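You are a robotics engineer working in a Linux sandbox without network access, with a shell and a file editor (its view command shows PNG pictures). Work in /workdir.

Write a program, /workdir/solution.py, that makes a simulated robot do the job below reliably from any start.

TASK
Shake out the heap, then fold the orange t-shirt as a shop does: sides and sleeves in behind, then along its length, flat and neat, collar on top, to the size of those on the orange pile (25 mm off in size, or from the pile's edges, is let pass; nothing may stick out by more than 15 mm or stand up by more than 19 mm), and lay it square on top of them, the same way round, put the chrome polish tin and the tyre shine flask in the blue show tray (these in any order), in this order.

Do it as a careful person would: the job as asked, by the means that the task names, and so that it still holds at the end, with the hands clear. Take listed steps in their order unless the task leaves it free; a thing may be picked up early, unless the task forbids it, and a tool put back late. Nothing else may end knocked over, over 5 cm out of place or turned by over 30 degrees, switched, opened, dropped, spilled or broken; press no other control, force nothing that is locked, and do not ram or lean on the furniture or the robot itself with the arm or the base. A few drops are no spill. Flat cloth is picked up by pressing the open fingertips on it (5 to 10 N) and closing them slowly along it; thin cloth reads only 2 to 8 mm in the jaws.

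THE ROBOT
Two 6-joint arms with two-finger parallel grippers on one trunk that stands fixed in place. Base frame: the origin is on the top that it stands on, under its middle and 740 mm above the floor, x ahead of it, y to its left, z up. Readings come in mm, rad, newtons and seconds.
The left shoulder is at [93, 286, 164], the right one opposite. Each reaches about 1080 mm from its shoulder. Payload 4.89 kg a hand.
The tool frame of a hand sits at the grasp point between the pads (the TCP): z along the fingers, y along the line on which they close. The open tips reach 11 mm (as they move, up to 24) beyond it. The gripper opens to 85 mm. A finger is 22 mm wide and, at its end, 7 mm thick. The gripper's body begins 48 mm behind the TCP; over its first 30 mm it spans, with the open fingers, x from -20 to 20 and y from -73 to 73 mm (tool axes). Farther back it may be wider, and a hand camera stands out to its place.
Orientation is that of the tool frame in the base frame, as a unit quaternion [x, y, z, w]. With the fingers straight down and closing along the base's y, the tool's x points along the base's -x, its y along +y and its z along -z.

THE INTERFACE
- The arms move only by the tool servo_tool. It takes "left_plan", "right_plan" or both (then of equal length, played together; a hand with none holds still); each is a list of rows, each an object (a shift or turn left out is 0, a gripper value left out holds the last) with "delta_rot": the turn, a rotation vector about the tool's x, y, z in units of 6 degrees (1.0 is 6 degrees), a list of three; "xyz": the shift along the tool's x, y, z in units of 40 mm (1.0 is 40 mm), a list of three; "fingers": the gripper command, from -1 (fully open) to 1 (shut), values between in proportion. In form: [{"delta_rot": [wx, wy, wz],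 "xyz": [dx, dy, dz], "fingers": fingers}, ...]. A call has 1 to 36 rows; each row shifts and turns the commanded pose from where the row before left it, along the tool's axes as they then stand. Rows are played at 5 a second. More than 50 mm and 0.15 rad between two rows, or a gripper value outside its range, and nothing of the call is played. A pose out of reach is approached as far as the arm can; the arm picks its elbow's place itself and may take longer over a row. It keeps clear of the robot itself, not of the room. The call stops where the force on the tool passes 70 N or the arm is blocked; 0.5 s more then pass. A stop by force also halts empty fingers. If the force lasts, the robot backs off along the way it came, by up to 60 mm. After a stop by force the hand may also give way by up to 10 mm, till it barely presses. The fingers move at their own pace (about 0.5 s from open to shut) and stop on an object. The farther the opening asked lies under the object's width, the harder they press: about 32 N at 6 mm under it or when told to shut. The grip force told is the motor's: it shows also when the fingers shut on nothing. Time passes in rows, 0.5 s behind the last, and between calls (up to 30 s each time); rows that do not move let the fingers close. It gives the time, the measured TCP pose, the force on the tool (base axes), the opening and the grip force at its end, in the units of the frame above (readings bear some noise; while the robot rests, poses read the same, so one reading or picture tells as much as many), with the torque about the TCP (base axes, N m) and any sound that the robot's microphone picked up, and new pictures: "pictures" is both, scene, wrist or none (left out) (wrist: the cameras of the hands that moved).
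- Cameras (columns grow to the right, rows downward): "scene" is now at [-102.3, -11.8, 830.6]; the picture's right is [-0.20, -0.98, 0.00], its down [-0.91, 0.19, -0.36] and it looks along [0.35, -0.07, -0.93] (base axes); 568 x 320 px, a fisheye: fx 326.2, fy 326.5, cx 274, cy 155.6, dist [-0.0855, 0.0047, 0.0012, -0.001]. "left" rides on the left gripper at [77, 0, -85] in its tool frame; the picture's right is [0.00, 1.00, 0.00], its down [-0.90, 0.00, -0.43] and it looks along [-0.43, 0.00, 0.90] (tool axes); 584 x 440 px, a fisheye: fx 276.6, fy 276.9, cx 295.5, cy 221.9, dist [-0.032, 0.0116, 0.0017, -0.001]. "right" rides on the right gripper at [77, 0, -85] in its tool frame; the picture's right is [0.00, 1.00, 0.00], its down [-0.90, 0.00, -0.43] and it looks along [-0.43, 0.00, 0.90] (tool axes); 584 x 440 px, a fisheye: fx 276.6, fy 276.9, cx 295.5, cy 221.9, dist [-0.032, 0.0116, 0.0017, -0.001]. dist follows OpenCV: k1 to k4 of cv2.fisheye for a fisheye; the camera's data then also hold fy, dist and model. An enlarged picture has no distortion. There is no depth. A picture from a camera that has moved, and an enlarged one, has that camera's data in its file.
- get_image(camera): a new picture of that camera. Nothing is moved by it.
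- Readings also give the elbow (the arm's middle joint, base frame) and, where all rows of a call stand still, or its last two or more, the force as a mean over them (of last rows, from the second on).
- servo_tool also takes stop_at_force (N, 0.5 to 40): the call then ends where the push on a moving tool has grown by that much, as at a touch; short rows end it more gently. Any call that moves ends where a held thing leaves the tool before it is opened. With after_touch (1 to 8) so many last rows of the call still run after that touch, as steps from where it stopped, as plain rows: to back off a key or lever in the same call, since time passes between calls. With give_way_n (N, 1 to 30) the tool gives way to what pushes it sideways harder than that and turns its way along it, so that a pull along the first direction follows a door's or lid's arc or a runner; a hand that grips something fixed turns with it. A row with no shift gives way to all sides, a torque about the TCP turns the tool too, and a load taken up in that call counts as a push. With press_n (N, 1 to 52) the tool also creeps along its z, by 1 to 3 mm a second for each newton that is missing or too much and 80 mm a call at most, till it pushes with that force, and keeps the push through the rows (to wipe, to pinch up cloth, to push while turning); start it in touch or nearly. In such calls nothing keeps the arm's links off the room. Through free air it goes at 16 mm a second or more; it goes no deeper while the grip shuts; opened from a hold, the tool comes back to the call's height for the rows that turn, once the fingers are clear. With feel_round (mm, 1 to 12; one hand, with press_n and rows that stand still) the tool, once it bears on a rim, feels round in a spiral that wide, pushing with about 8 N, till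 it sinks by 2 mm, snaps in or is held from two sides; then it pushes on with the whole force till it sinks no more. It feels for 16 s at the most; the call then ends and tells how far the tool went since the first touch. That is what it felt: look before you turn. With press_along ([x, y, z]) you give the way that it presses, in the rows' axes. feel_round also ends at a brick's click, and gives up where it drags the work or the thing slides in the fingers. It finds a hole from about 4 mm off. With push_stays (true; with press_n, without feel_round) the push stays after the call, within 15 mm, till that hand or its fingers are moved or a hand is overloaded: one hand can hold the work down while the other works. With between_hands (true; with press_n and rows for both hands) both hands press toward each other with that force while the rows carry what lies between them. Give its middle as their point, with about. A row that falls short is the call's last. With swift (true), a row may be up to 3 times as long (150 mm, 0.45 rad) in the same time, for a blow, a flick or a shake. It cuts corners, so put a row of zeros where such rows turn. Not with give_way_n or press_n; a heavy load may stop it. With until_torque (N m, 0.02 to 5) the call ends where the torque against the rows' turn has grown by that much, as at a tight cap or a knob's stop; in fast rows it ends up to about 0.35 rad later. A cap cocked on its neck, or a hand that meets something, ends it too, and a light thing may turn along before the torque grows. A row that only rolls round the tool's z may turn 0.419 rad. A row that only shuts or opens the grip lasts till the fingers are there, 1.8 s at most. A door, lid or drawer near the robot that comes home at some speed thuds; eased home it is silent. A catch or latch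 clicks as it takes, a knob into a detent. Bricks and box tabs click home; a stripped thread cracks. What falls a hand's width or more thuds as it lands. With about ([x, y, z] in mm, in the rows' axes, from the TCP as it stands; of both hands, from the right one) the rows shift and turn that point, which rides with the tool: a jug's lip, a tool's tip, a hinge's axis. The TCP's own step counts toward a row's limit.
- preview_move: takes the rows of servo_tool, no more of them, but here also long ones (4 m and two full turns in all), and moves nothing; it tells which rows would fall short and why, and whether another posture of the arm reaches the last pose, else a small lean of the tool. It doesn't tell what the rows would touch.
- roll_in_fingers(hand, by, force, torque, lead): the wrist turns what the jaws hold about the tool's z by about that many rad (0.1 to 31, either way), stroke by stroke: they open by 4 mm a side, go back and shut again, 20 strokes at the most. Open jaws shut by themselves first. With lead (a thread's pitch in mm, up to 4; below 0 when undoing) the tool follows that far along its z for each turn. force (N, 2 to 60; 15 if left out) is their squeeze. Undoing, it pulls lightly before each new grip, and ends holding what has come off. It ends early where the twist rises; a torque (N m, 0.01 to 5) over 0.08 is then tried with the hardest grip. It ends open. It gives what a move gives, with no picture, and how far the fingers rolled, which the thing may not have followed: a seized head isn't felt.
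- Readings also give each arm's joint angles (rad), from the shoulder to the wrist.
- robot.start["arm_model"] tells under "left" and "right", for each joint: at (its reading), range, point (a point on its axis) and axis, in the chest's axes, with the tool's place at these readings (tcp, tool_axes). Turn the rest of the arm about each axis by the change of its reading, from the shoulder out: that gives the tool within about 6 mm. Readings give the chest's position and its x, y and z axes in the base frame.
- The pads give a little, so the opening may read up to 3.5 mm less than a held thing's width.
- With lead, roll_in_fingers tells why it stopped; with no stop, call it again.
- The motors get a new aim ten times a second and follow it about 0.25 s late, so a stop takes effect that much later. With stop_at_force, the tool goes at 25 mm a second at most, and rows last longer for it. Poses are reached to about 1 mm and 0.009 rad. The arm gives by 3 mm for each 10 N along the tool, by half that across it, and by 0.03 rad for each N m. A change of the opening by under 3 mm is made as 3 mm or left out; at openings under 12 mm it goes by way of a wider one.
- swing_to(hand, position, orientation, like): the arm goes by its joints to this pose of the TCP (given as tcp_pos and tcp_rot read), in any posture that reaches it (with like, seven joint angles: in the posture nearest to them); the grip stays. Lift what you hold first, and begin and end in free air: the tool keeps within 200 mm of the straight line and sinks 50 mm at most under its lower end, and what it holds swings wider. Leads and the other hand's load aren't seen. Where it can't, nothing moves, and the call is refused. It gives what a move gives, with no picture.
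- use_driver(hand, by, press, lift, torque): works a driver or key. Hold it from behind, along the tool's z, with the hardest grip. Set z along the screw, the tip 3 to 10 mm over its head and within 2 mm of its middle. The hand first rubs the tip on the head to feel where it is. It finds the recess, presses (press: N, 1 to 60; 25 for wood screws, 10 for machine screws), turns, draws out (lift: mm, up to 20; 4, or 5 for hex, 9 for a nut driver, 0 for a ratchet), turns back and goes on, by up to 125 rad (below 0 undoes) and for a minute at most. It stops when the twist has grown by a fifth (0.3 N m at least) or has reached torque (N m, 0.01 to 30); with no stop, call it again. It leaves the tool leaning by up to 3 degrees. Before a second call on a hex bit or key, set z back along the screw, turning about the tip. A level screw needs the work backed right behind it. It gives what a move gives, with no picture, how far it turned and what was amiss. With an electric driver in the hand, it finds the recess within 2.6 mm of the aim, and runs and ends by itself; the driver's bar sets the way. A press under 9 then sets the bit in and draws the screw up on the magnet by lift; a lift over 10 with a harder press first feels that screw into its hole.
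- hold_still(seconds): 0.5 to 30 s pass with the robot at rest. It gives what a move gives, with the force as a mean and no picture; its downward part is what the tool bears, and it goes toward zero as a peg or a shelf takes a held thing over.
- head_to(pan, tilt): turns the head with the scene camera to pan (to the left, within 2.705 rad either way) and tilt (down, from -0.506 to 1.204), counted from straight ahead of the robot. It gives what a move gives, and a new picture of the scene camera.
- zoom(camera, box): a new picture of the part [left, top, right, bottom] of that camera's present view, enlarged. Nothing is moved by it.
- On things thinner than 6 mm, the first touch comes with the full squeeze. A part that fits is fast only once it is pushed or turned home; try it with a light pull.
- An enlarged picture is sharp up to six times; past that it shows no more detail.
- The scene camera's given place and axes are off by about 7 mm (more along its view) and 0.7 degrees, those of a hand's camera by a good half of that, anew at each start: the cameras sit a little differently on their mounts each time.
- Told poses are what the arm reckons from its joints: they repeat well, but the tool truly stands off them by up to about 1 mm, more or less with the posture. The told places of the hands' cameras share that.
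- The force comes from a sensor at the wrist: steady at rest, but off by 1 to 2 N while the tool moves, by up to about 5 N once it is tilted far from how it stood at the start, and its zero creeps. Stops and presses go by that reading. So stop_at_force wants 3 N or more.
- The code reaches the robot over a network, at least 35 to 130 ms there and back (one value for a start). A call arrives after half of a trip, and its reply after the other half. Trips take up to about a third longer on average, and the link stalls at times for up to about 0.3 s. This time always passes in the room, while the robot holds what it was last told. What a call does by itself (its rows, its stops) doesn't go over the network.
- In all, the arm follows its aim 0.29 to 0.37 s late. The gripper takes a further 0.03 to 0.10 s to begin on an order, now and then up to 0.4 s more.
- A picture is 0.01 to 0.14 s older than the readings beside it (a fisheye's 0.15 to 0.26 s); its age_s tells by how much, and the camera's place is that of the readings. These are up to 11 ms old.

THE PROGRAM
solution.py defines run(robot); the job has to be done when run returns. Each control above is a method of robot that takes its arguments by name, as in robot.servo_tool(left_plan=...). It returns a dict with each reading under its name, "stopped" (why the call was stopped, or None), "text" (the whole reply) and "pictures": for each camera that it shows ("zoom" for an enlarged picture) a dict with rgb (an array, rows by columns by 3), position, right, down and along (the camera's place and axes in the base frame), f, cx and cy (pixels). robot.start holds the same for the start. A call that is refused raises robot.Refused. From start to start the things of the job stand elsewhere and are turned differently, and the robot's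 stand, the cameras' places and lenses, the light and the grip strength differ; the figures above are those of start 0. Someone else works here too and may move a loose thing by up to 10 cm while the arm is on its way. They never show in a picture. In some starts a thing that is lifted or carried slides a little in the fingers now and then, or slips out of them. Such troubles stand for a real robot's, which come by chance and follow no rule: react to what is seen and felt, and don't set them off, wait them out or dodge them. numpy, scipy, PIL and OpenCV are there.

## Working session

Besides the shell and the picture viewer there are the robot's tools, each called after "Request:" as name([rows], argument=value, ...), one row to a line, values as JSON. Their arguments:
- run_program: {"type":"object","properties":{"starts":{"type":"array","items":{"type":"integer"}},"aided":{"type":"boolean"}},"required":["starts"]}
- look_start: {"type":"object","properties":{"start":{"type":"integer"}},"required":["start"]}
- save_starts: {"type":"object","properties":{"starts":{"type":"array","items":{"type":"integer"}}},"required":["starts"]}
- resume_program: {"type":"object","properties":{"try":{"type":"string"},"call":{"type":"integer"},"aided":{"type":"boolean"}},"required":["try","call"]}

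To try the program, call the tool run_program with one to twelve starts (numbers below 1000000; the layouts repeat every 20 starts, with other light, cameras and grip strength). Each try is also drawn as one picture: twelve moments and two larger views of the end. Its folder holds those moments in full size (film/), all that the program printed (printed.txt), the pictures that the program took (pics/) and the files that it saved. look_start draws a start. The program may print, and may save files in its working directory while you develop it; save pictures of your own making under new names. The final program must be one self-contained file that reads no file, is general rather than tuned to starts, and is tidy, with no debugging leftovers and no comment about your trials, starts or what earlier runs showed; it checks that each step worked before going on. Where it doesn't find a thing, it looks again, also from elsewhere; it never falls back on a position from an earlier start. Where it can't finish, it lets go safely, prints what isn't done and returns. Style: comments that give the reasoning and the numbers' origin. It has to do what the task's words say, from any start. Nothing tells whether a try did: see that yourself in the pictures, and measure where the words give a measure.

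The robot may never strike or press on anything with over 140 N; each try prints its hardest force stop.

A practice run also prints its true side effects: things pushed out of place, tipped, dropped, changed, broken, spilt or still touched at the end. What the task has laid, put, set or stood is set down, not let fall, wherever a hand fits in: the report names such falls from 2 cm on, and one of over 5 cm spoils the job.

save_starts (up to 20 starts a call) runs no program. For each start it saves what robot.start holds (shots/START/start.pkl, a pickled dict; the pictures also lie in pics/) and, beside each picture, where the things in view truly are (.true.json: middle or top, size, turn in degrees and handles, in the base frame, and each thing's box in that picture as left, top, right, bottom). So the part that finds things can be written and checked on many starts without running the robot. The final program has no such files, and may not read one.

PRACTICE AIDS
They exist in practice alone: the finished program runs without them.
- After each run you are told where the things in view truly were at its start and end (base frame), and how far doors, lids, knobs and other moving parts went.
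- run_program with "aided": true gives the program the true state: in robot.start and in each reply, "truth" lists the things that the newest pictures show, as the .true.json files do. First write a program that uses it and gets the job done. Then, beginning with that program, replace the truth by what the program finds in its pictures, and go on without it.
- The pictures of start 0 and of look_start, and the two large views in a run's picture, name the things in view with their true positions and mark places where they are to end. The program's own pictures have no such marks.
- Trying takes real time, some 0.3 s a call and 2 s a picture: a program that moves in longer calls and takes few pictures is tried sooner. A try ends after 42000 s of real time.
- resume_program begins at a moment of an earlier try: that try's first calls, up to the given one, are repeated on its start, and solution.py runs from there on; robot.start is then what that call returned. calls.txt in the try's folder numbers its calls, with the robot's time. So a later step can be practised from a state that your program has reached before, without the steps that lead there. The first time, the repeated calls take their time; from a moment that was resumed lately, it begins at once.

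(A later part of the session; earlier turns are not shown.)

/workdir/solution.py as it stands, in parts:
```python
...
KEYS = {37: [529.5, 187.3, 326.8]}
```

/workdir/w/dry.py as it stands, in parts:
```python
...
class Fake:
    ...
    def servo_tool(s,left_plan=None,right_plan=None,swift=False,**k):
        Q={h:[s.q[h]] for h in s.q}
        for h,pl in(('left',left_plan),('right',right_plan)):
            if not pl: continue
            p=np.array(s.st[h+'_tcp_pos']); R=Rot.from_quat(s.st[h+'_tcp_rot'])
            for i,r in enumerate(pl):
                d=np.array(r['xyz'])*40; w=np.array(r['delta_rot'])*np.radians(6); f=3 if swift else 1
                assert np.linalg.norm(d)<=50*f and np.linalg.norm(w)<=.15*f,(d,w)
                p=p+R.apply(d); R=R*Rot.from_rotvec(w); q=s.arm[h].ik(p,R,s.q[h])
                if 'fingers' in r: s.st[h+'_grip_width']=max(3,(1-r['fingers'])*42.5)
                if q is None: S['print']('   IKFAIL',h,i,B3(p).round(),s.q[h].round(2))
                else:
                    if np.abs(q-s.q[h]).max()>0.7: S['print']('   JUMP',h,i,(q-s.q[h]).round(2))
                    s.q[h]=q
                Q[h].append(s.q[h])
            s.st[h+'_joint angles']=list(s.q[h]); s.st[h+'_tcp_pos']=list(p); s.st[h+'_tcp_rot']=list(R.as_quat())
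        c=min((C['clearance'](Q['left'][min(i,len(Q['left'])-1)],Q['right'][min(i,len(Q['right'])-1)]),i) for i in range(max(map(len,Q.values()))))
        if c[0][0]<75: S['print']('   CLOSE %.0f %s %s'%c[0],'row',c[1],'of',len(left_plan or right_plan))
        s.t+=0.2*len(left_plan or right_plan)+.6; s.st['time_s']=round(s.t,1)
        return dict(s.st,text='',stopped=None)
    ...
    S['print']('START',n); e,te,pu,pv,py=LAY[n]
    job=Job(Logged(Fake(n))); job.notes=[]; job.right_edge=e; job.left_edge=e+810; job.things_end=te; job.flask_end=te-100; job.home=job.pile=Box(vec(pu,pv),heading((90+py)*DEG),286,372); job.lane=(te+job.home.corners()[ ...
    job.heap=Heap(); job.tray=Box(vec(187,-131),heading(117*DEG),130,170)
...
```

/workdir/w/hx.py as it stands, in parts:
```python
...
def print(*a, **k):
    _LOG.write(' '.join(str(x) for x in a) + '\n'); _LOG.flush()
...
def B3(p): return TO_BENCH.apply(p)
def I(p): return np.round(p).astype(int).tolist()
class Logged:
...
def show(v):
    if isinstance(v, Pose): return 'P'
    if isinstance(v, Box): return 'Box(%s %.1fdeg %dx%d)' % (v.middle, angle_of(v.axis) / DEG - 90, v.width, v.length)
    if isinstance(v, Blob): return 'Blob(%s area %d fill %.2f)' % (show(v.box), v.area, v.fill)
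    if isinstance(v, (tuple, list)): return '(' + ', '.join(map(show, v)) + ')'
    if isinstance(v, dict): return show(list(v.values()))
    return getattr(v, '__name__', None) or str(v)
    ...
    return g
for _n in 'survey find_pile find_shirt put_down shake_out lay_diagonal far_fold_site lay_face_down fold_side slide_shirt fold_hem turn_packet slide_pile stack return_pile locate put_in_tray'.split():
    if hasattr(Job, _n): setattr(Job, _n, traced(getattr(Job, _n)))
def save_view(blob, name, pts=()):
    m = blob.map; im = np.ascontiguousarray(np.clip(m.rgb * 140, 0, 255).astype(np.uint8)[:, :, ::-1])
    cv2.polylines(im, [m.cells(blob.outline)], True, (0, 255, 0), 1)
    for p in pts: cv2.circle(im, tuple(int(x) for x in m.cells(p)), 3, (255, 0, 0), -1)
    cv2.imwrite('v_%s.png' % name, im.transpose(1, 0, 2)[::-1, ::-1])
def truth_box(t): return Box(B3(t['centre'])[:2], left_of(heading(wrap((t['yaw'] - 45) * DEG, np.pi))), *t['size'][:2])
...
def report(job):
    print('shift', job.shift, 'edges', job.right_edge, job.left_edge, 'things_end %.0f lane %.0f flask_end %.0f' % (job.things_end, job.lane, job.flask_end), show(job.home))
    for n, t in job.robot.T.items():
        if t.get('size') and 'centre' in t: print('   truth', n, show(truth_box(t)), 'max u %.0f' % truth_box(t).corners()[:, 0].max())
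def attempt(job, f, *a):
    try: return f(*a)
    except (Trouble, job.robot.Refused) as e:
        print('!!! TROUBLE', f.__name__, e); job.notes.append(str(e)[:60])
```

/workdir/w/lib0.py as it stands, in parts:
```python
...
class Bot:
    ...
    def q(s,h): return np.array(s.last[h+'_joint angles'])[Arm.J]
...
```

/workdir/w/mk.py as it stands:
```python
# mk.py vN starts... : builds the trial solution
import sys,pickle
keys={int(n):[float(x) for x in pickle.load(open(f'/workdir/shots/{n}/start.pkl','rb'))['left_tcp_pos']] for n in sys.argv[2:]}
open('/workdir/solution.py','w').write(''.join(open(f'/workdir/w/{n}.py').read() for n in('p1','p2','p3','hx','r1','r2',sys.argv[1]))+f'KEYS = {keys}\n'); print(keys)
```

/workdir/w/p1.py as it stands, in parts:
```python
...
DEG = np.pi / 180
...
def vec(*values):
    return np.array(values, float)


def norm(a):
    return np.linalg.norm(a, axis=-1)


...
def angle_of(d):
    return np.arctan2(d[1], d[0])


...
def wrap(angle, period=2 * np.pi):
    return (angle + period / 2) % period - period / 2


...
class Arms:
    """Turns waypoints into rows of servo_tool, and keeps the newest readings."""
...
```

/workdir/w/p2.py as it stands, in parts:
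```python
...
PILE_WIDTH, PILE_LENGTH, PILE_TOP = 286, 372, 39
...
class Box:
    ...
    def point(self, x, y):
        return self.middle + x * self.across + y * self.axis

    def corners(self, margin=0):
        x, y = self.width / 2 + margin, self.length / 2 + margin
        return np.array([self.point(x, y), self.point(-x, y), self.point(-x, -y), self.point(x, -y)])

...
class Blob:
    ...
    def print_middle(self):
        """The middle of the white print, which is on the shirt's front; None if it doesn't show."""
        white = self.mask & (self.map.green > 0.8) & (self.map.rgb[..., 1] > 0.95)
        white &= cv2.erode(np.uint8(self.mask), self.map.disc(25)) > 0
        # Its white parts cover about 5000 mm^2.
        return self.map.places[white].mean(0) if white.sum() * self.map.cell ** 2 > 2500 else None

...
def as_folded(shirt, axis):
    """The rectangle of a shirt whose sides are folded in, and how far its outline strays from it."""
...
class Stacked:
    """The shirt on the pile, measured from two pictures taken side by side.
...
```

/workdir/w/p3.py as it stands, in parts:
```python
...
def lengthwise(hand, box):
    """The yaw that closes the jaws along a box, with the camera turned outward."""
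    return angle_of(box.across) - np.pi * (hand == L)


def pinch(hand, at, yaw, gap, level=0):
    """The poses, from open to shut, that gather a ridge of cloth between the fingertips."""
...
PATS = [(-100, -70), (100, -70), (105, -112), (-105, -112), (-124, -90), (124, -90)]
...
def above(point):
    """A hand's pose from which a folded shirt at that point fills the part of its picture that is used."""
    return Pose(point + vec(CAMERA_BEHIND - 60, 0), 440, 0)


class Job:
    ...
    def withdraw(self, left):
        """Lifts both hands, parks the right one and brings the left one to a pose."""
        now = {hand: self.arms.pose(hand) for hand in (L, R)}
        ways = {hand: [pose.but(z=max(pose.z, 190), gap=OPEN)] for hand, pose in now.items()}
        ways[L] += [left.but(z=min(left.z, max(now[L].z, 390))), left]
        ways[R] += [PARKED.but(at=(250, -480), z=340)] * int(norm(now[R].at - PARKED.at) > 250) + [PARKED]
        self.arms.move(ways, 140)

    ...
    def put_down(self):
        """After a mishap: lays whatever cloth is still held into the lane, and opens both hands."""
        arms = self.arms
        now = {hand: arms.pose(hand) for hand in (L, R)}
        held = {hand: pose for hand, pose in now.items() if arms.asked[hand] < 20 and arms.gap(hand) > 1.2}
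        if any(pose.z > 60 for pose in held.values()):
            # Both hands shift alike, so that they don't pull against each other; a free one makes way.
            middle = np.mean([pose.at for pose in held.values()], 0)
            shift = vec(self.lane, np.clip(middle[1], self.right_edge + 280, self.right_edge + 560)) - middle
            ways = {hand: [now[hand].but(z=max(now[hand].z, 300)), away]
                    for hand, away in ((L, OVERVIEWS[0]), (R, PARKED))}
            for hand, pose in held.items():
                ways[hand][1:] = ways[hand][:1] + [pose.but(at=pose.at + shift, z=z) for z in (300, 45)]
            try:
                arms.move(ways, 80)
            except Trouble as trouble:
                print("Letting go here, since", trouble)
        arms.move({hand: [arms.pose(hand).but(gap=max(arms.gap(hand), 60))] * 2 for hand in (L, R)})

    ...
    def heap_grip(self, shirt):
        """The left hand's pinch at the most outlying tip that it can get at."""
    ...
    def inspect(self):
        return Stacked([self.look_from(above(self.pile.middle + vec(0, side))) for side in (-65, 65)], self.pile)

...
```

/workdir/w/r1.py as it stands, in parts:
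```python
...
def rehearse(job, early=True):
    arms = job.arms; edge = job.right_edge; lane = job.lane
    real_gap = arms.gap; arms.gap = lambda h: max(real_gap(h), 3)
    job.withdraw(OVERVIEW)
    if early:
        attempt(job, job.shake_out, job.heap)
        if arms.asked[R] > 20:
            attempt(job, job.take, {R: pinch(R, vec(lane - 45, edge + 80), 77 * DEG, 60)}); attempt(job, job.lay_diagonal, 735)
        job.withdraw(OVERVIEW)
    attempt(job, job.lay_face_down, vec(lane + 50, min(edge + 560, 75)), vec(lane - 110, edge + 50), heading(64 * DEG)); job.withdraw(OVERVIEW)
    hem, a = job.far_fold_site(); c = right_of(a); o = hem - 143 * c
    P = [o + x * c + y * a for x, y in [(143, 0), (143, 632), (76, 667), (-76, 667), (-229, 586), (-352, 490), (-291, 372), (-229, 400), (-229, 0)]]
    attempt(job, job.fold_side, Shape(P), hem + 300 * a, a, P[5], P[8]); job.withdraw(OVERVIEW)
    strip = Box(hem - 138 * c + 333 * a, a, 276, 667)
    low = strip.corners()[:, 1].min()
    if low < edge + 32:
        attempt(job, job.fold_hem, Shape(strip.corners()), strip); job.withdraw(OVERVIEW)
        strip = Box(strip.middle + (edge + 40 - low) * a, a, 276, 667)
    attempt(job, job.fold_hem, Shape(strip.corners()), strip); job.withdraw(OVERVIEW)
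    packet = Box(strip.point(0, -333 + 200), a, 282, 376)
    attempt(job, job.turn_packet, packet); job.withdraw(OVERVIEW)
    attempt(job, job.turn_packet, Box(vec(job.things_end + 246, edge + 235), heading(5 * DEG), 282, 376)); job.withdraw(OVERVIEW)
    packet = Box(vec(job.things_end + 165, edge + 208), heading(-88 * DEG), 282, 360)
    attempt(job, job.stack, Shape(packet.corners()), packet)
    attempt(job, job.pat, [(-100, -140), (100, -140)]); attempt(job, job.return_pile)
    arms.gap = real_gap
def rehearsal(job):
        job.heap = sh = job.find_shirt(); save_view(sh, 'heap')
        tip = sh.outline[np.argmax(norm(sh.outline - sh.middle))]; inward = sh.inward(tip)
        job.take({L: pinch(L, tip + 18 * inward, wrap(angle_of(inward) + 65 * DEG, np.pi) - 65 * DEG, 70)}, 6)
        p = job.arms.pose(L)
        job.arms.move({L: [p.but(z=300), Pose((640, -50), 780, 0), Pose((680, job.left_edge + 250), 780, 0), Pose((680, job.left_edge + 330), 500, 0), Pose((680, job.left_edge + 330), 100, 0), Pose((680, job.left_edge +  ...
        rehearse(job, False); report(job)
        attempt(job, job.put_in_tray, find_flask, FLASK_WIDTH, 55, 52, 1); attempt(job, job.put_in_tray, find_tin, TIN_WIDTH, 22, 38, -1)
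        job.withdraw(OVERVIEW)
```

```bash
cd /workdir && cp w/r1.py w/r1_017.py && cat > w/r2.py <<'EOF'
CURRENT = ['']; SPLITS = {}; SNAP = [0]; NOTES = []; FORCE_REDO = 0; FORCE_OFFSET = None; MINUTES = 150
class TimeUp(Exception): pass
def snap(robot, name):
    z = robot.zoom(camera='scene', box=[124, 0, 444, 320])['pictures']['zoom']; SNAP[0] += 1
    cv2.imwrite('s_%02d_%s.png' % (SNAP[0], name), z['rgb'][:, :, ::-1])
_move = Arms.move; _depth = [0]
def _split_move(self, ways, step=48, **o):
    count = max(map(len, ways.values())); steps = list(np.broadcast_to(step, count))
    cuts = SPLITS.get(CURRENT[0], []) if count >= 8 and not _depth[0] and len(ways) == 2 and self.asked[L] < 20 else []
    _depth[0] += 1
    try:
        for a, b in zip([0] + cuts, cuts + [count]):
            _move(self, {h: w[min(a, len(w) - 1):b] for h, w in ways.items()}, steps[a:b], **o)
            if b < count: snap(self.robot, '%s%d' % (CURRENT[0], b))
    finally: _depth[0] -= 1
Arms.move = _split_move
def named(n):
    f = getattr(Job, n)
    def g(self, *a):
        CURRENT[0] = n; NOTES.append(n)
        try: return f(self, *a)
        except Trouble as e: NOTES.append('!' + str(e)[:40]); snap(self.robot, 'trouble'); raise
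        finally: CURRENT[0] = ''
    g.__name__ = n; setattr(Job, n, g)
for _n in 'shake_out lay_diagonal lay_face_down fold_side fold_hem turn_packet stack centre_on_pile pat'.split(): named(_n)
def around(n):
    def deco(g):
        f = getattr(Job, n)
        def h(self, *a, **k): return g(f, self, *a, **k)
        h.__name__ = n; setattr(Job, n, h)
    return deco
@around('take')
def _(f, self, grips, *a, **k):
    f(self, grips, *a, **k)
    if CURRENT[0] in ('stack', 'fold_hem'):
        for h in grips: cv2.imwrite('g_%02d_%s.png' % (SNAP[0], h), self.robot.get_image(camera=h)['pictures'][h]['rgb'][:, :, ::-1])
def tell(job, name):
    T = job.robot.T; t = T.get('orange t-shirt')
    if not t: return
    p = truth_box(T['folded orange t-shirt']); f = lambda q: I([(B3(q)[:2] - p.middle) @ p.across, (B3(q)[:2] - p.middle) @ p.axis, q[2] - 39])
    print('@@', name, 'top', t['top_z'] - 39, 'centre', f(t['centre']), 'corners', sorted(map(f, t['corners']), key=lambda c: (c[1] > 0, c[0])), 'neck', f(t['neck']), 'own', [f(q) for q in t['own_corners']], 'pile err', I(job.pile.middle - p.middle), '%.1f' % (wrap(angle_of(job.pile.axis) - angle_of(p.axis)) / DEG))
@around('survey')
def _(f, self):
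    f(self); report(self); JOB[:] = [self]
JOB = []
@around('find_shirt')
def _(f, self):
    shirt = f(self); last = NOTES[-1] if NOTES and NOTES[-1][0] != '!' else 'x'
    snap(self.robot, 'after_' + last)
    if shirt: save_view(shirt, '%02d_%s' % (SNAP[0], last))
    if time.time() - self.robot.t0 > MINUTES * 60: raise TimeUp
    return shirt
@around('next_action')
def _(f, self, shirt):
    collar = shirt.collar(); print('print', shirt.print_middle(), 'collar', collar)
    if collar and shirt.fill > 0.7: box, ragged = as_folded(shirt, collar[1]); print('as_folded', show(box), '%.0f' % ragged, 'collar off %.0f' % ((collar[0] - box.middle) @ box.across))
    return f(self, shirt)
_stacked = Stacked.__init__
def _st(self, pictures, pile):
    SNAP[0] += 1; pickle.dump([vars(p) for p in pictures], open('st_%02d_stack.pkl' % SNAP[0], 'wb')); _stacked(self, pictures, pile)
    print('@@ seen', SNAP[0], self.face_up, self.low, self.high, 'off', self.offset, 'top', self.top, 'hump', self.hump, self.fault())
Stacked.__init__ = _st
@around('inspect')
def _(f, self):
    s = f(self); tell(self, NOTES[-1]); return s
@around('neaten')
def _(f, self):
    global FORCE_REDO, FORCE_OFFSET
    fault = f(self); NOTES.append('=' + str(fault))
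    if FORCE_OFFSET:
        for k in (1, -1): self.withdraw(above(self.pile.middle)); self.attempt(self.centre_on_pile, k * vec(*FORCE_OFFSET)); self.inspect()
        FORCE_OFFSET = None
    if FORCE_REDO: FORCE_REDO -= 1; return 'forced'
    return fault
_run = run
def run(robot):
    n = min(KEYS, key=lambda k: norm(vec(*KEYS[k]) - robot.start['left_tcp_pos'])); globals().update(VARIANTS.get(n, {})); print('layout', n, VARIANTS.get(n))
    robot = Logged(robot)
    try:
        robot.head_to(pan=0.48, tilt=0.76); _run(robot); report(JOB[0]); tell(JOB[0], 'END')
    except TimeUp: NOTES.append('TIME')
    except Exception: print(traceback.format_exc()); NOTES.append('CRASH')
    _print(' '.join(NOTES))
EOF
python3 - <<'EOF'
import re
s=open('/workdir/w/r1.py').read()
s=s.replace('OVERVIEW)','OVERVIEWS[0])').replace('max(real_gap(h), 3)','max(real_gap(h), 4)').replace("job.shake_out, job.heap)","job.shake_out, job.heap_grip(job.heap))")
s=s[:s.index('def rehearsal')]
s=s.replace("attempt(job, job.pat, [(-100, -140), (100, -140)]); attempt(job, job.return_pile)",
"""print('== centre')
    for off in ((20, 0), (-20, 0), (0, 22), (0, -22)):
        job.withdraw(above(job.pile.middle + vec(0, 65))); attempt(job, job.centre_on_pile, vec(*off))
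    print('== pat'); attempt(job, job.pat, PATS); attempt(job, job.return_pile)
    attempt(job, job.shake_out, pinch(L, job.pile.point(0, 90), lengthwise(L, job.pile) + 90 * DEG, 70, PILE_TOP + 3))""")
open('/workdir/w/r1.py','w').write(s)
s=open('/workdir/w/dry.py').read()
s=s.replace("; job.lane=(te+job.home.corners()[:,0].min())/2","").replace("max(3,(1-r","max(4,(1-r")
open('/workdir/w/dry.py','w').write(s)
s=open('/workdir/w/mk.py').read().replace("'hx','r1','r2'","'hx','r2'")
open('/workdir/w/mk.py','w').write(s)
s=open('/workdir/w/hx.py').read().replace("stack return_pile locate","stack return_pile centre_on_pile pat locate")
open('/workdir/w/hx.py','w').write(s)
EOF
time python3 w/dry.py 1 0 3 17 18 7; grep -E "START|IKFAIL|JUMP|CLOSE|TROUBLE|== (stack|centre|pat|shake|fold|turn|lay)" /tmp/dry/log.txt | cut -c1-100 | awk '/^==/{l=$2;next} {print l": "$0}' | uniq | head -90
```

```text
: START 1
shake_out: !!! TROUBLE g no picture
shake_out: START 0
fold_hem:    CLOSE 75 upper w1 row 23 of 33
shake_out: !!! TROUBLE g no picture
shake_out: START 3
lay_face_down:    JUMP left 3 [ 0.3  0.1 -0.2 -0.1  0.   0.7]
lay_face_down:    JUMP left 4 [ 0.3  0.1 -0.2 -0.1  0.   0.7]
shake_out: !!! TROUBLE g no picture
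shake_out: START 17
shake_out: !!! TROUBLE g no picture
shake_out: START 18
shake_out: !!! TROUBLE g no picture
shake_out: START 7
stack:    CLOSE 75 upper w1 row 32 of 36
shake_out: !!! TROUBLE g no picture
real	0m26.369s
user	0m25.815s
sys	0m0.166s
```

```bash
cd /workdir && cat > w/v19.py <<'EOF'
FORCE_REDO = 1; MINUTES = 135
VARIANTS = {40: dict(FORCE_OFFSET=(0, 18)), 42: dict(FORCE_OFFSET=(18, 0)), 47: dict(FORCE_OFFSET=(-12, -14))}
EOF
python3 w/mk.py v19 40 41 42 43 47 48 && python3 -c "
import ast;ast.parse(open('/workdir/solution.py').read())"
```

```text
{40: [483.1, 285.7, 342.4], 41: [622.8, 465.3, 295.5], 42: [572.4, 339.7, 332.8], 43: [511.6, 567.0, 385.0], 47: [496.7, 261.8, 311.6], 48: [548.7, 313.0, 355.2]}
```

Request:
run_program(starts=[40,41,42,43,47,48], aided=true)

```text
start 40: the program ran to its end; ended at 835 s after 364 calls; force stops 0; side effects: none; picture: runs/019_start40/film.png
truly, at the start (base frame, mm): orange t-shirt middle [519.0, 262.0, 44.0], its own corners (two of the hem, then the upper outer ends) [[447.0, 323.0, 4.0], [540.0, 268.0, 2.0], [374.0, 230.0, 12.0], [513.0, 353.0, 1.0]], the middle of its top edge [574.0, 162.0, 5.0], 12% lying open; chrome polish tin middle [289.0, -126.0, 28.0], turned -173.0 degrees; meet tray top [196.0, 72.0, 4.0], turned 42.0 degrees; tyre shine flask middle [300.0, -215.0, 62.0], turned -173.0 degrees; polish board middle [295.0, -170.0, 5.0], turned -173.0 degrees
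truly, at the end (base frame, mm): orange t-shirt middle [481.0, 221.0, 16.0], its own corners (two of the hem, then the upper outer ends) [[393.0, 456.0, 2.0], [564.0, 308.0, 59.0], [313.0, 362.0, 6.0], [456.0, -48.0, 20.0]], the middle of its top edge [396.0, -4.0, 4.0], 36% lying open; chrome polish tin middle [289.0, -126.0, 28.0], turned -173.0 degrees; meet tray top [196.0, 72.0, 4.0], turned 42.0 degrees; tyre shine flask middle [300.0, -215.0, 62.0], turned -173.0 degrees; polish board middle [295.0, -170.0, 5.0], turned -173.0 degrees
shake_out lay_diagonal lay_face_down fold_side fold_hem fold_hem turn_packet turn_packet stack pat !a move was stopped: stopped in row 4 (le =it is not of the pile's size centre_on_pile centre_on_pile shake_out lay_diagonal shake_out lay_diagonal lay_face_down lay_face_down shake_out lay_diagonal shake_out lay_diagonal shake_out lay_diagonal shake_out lay_diagonal shake_out lay_diagonal shake_out lay_diagonal shake_out lay_diagonal shake_out lay_diagonal shake_out lay_diagonal shake_out lay_diagonal shake_out lay_diagonal TIME

start 41: the program ran to its end; ended at 831 s after 406 calls; force stops 0; side effects: none; picture: runs/019_start41/film.png
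truly, at the start (base frame, mm): orange t-shirt middle [590.0, 262.0, 44.0], its own corners (two of the hem, then the upper outer ends) [[518.0, 323.0, 4.0], [611.0, 268.0, 2.0], [444.0, 230.0, 12.0], [583.0, 353.0, 1.0]], the middle of its top edge [645.0, 162.0, 5.0], 12% lying open; chrome polish tin middle [396.0, -99.0, 28.0], turned -179.0 degrees; meet tray top [226.0, 59.0, 4.0], turned 45.0 degrees; tyre shine flask middle [397.0, -189.0, 62.0], turned -179.0 degrees; folded orange t-shirt middle [649.0, 654.0, 29.0], turned 59.0 degrees; folded orange t-shirt middle [656.0, 656.0, 10.0], turned 56.0 degrees; polish board middle [396.0, -144.0, 5.0], turned -179.0 degrees; white washing tub middle [964.0, 452.0, 40.0], turned 45.0 degrees
truly, at the end (base frame, mm): orange t-shirt middle [658.0, 647.0, 50.0], its own corners (two of the hem, then the upper outer ends) [[522.0, 656.0, 47.0], [550.0, 720.0, 49.0], [578.0, 616.0, 47.0], [638.0, 690.0, 58.0]], the middle of its top edge [516.0, 766.0, 41.0], 28% lying open; chrome polish tin middle [396.0, -97.0, 28.0], turned -179.0 degrees; meet tray top [226.0, 59.0, 4.0], turned 45.0 degrees; tyre shine flask middle [393.0, -176.0, 25.0], turned -175.0 degrees; polish board middle [396.0, -144.0, 5.0], turned -179.0 degrees
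shake_out lay_diagonal lay_face_down fold_side fold_hem turn_packet turn_packet stack centre_on_pile pat pat pat =None shake_out lay_diagonal !a move was stopped: stopped in row 11 (l !a move was stopped: stopped in row 11 (l shake_out !the shirt's lowest corner is not in view shake_out lay_diagonal lay_face_down lay_face_down shake_out lay_diagonal shake_out lay_diagonal lay_face_down fold_side fold_hem turn_packet turn_packet stack pat pat pat =None

start 42: the program ran to its end; ended at 1007 s after 480 calls; force stops 0; side effects: none; picture: runs/019_start42/film.png
truly, at the start (base frame, mm): orange t-shirt middle [590.0, 262.0, 44.0], its own corners (two of the hem, then the upper outer ends) [[518.0, 323.0, 4.0], [611.0, 268.0, 2.0], [444.0, 230.0, 12.0], [583.0, 353.0, 1.0]], the middle of its top edge [645.0, 162.0, 5.0], 12% lying open; chrome polish tin middle [373.0, -91.0, 28.0], turned -140.0 degrees; meet tray top [221.0, 37.0, 4.0], turned 14.0 degrees; tyre shine flask middle [431.0, -160.0, 62.0], turned -140.0 degrees; polish board middle [402.0, -125.0, 5.0], turned -140.0 degrees; folded orange t-shirt middle [649.0, 627.0, 29.0], turned 35.0 degrees; folded orange t-shirt middle [657.0, 626.0, 10.0], turned 32.0 degrees
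truly, at the end (base frame, mm): orange t-shirt middle [657.0, 605.0, 51.0], its own corners (two of the hem, then the upper outer ends) [[509.0, 635.0, 44.0], [634.0, 754.0, 46.0], [601.0, 598.0, 50.0], [665.0, 637.0, 52.0]], the middle of its top edge [587.0, 771.0, 41.0], 30% lying open; chrome polish tin middle [225.0, -13.0, 22.0], turned -140.0 degrees; meet tray top [213.0, 22.0, 4.0], turned 16.0 degrees; tyre shine flask middle [205.0, 62.0, 56.0], turned -165.0 degrees; polish board middle [402.0, -125.0, 5.0], turned -140.0 degrees
shake_out lay_diagonal lay_face_down fold_side fold_hem turn_packet turn_packet stack pat !a move was stopped: stopped in row 4 (le pat pat =None centre_on_pile centre_on_pile shake_out lay_diagonal !a move was stopped: stopped in row 16 (l !a move was stopped: stopped in row 16 (l shake_out lay_diagonal shake_out lay_diagonal shake_out lay_diagonal !a move was stopped: stopped in row 13 (r !a move was stopped: stopped in row 13 (r shake_out lay_diagonal shake_out lay_diagonal lay_face_down shake_out lay_diagonal lay_face_down lay_face_down shake_out lay_diagonal lay_face_down fold_side fold_hem turn_packet turn_packet stack centre_on_pile pat !a move was stopped: stopped in row 3 (le pat pat =None

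start 43: the program ran to its end; ended at 339 s after 145 calls; force stops 0; side effects: none; picture: runs/019_start43/film.png
truly, at the start (base frame, mm): orange t-shirt middle [519.0, 333.0, 44.0], its own corners (two of the hem, then the upper outer ends) [[447.0, 393.0, 4.0], [540.0, 338.0, 2.0], [374.0, 301.0, 12.0], [513.0, 424.0, 1.0]], the middle of its top edge [574.0, 233.0, 5.0], 12% lying open; chrome polish tin middle [368.0, 18.0, 28.0], turned 176.0 degrees; meet tray top [174.0, 84.0, 4.0], turned 45.0 degrees; tyre shine flask middle [362.0, -72.0, 62.0], turned 176.0 degrees; polish board middle [365.0, -27.0, 5.0], turned 176.0 degrees; folded orange t-shirt middle [616.0, 715.0, 29.0], turned 44.0 degrees; folded orange t-shirt middle [624.0, 715.0, 10.0], turned 41.0 degrees
truly, at the end (base frame, mm): orange t-shirt middle [299.0, 220.0, 35.0], its own corners (two of the hem, then the upper outer ends) [[337.0, 246.0, 72.0], [425.0, 176.0, 2.0], [234.0, 140.0, 1.0], [308.0, 160.0, 4.0]], the middle of its top edge [297.0, 233.0, 2.0], 15% lying open; chrome polish tin middle [368.0, 18.0, 28.0], turned 176.0 degrees; meet tray top [170.0, 78.0, 4.0], turned 46.0 degrees; tyre shine flask middle [362.0, -72.0, 62.0], turned 176.0 degrees
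shake_out lay_diagonal lay_face_down fold_side fold_hem fold_hem shake_out lay_diagonal shake_out lay_diagonal !a move was stopped: stopped in row 16 (r !a move was stopped: stopped in row 16 (r shake_out lay_diagonal shake_out lay_diagonal shake_out lay_diagonal !a move was stopped: stopped in row 17 (l !a move was stopped: stopped in row 17 (l

start 47: the program ran to its end; ended at 904 s after 397 calls; force stops 0; side effects: none; picture: runs/019_start47/film.png
truly, at the start (base frame, mm): orange t-shirt middle [590.0, 262.0, 44.0], its own corners (two of the hem, then the upper outer ends) [[518.0, 323.0, 4.0], [611.0, 268.0, 2.0], [444.0, 230.0, 12.0], [583.0, 353.0, 1.0]], the middle of its top edge [645.0, 162.0, 5.0], 12% lying open; chrome polish tin middle [394.0, -140.0, 28.0], turned -66.0 degrees; meet tray top [228.0, 49.0, 4.0], turned 27.0 degrees; tyre shine flask middle [476.0, -103.0, 62.0], turned -66.0 degrees; polish board middle [435.0, -121.0, 5.0], turned -66.0 degrees
truly, at the end (base frame, mm): orange t-shirt middle [570.0, 298.0, 19.0], its own corners (two of the hem, then the upper outer ends) [[473.0, 113.0, 20.0], [515.0, 12.0, 13.0], [529.0, 473.0, 14.0], [514.0, 448.0, 1.0]], the middle of its top edge [640.0, 335.0, 33.0], 28% lying open; chrome polish tin middle [394.0, -140.0, 28.0], turned -66.0 degrees; meet tray top [252.0, 69.0, 4.0], turned 26.0 degrees; tyre shine flask middle [476.0, -103.0, 62.0], turned -66.0 degrees; polish board middle [435.0, -121.0, 5.0], turned -66.0 degrees
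shake_out lay_diagonal lay_face_down fold_side fold_hem turn_packet turn_packet stack pat pat !a move was stopped: stopped in row 3 (le pat !a move was stopped: stopped in row 3 (le =it is not of the pile's size centre_on_pile centre_on_pile shake_out lay_diagonal !a move was stopped: stopped in row 16 (l !a move was stopped: stopped in row 16 (l shake_out lay_diagonal shake_out lay_diagonal shake_out lay_diagonal shake_out lay_diagonal shake_out lay_diagonal shake_out lay_diagonal shake_out lay_diagonal shake_out lay_diagonal shake_out lay_diagonal shake_out lay_diagonal shake_out lay_diagonal shake_out lay_diagonal shake_out lay_diagonal shake_out lay_diagonal TIME

start 48: the program ran to its end; ended at 648 s after 341 calls; force stops 0; side effects: none; picture: runs/019_start48/film.png
truly, at the start (base frame, mm): orange t-shirt middle [590.0, 262.0, 44.0], its own corners (two of the hem, then the upper outer ends) [[518.0, 323.0, 4.0], [611.0, 268.0, 2.0], [444.0, 230.0, 12.0], [583.0, 353.0, 1.0]], the middle of its top edge [645.0, 162.0, 5.0], 12% lying open; chrome polish tin middle [383.0, -77.0, 28.0], turned -162.0 degrees; meet tray top [257.0, 59.0, 4.0], turned 40.0 degrees; tyre shine flask middle [410.0, -162.0, 62.0], turned -162.0 degrees; polish board middle [397.0, -119.0, 5.0], turned -162.0 degrees
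truly, at the end (base frame, mm): orange t-shirt middle [648.0, 600.0, 52.0], its own corners (two of the hem, then the upper outer ends) [[520.0, 580.0, 47.0], [641.0, 775.0, 52.0], [636.0, 593.0, 49.0], [657.0, 624.0, 49.0]], the middle of its top edge [524.0, 739.0, 41.0], 28% lying open; chrome polish tin middle [278.0, 29.0, 22.0], turned -162.0 degrees; meet tray top [257.0, 59.0, 4.0], turned 40.0 degrees; tyre shine flask middle [230.0, 87.0, 56.0], turned -141.0 degrees; polish board middle [396.0, -120.0, 5.0], turned -162.0 degrees
shake_out lay_diagonal lay_face_down fold_side fold_hem turn_packet turn_packet stack pat pat pat =None shake_out lay_diagonal shake_out lay_diagonal lay_face_down lay_face_down fold_side fold_hem turn_packet turn_packet stack pat !a move was stopped: stopped in row 4 (le pat pat !a move was stopped: stopped in row 3 (le =None
```

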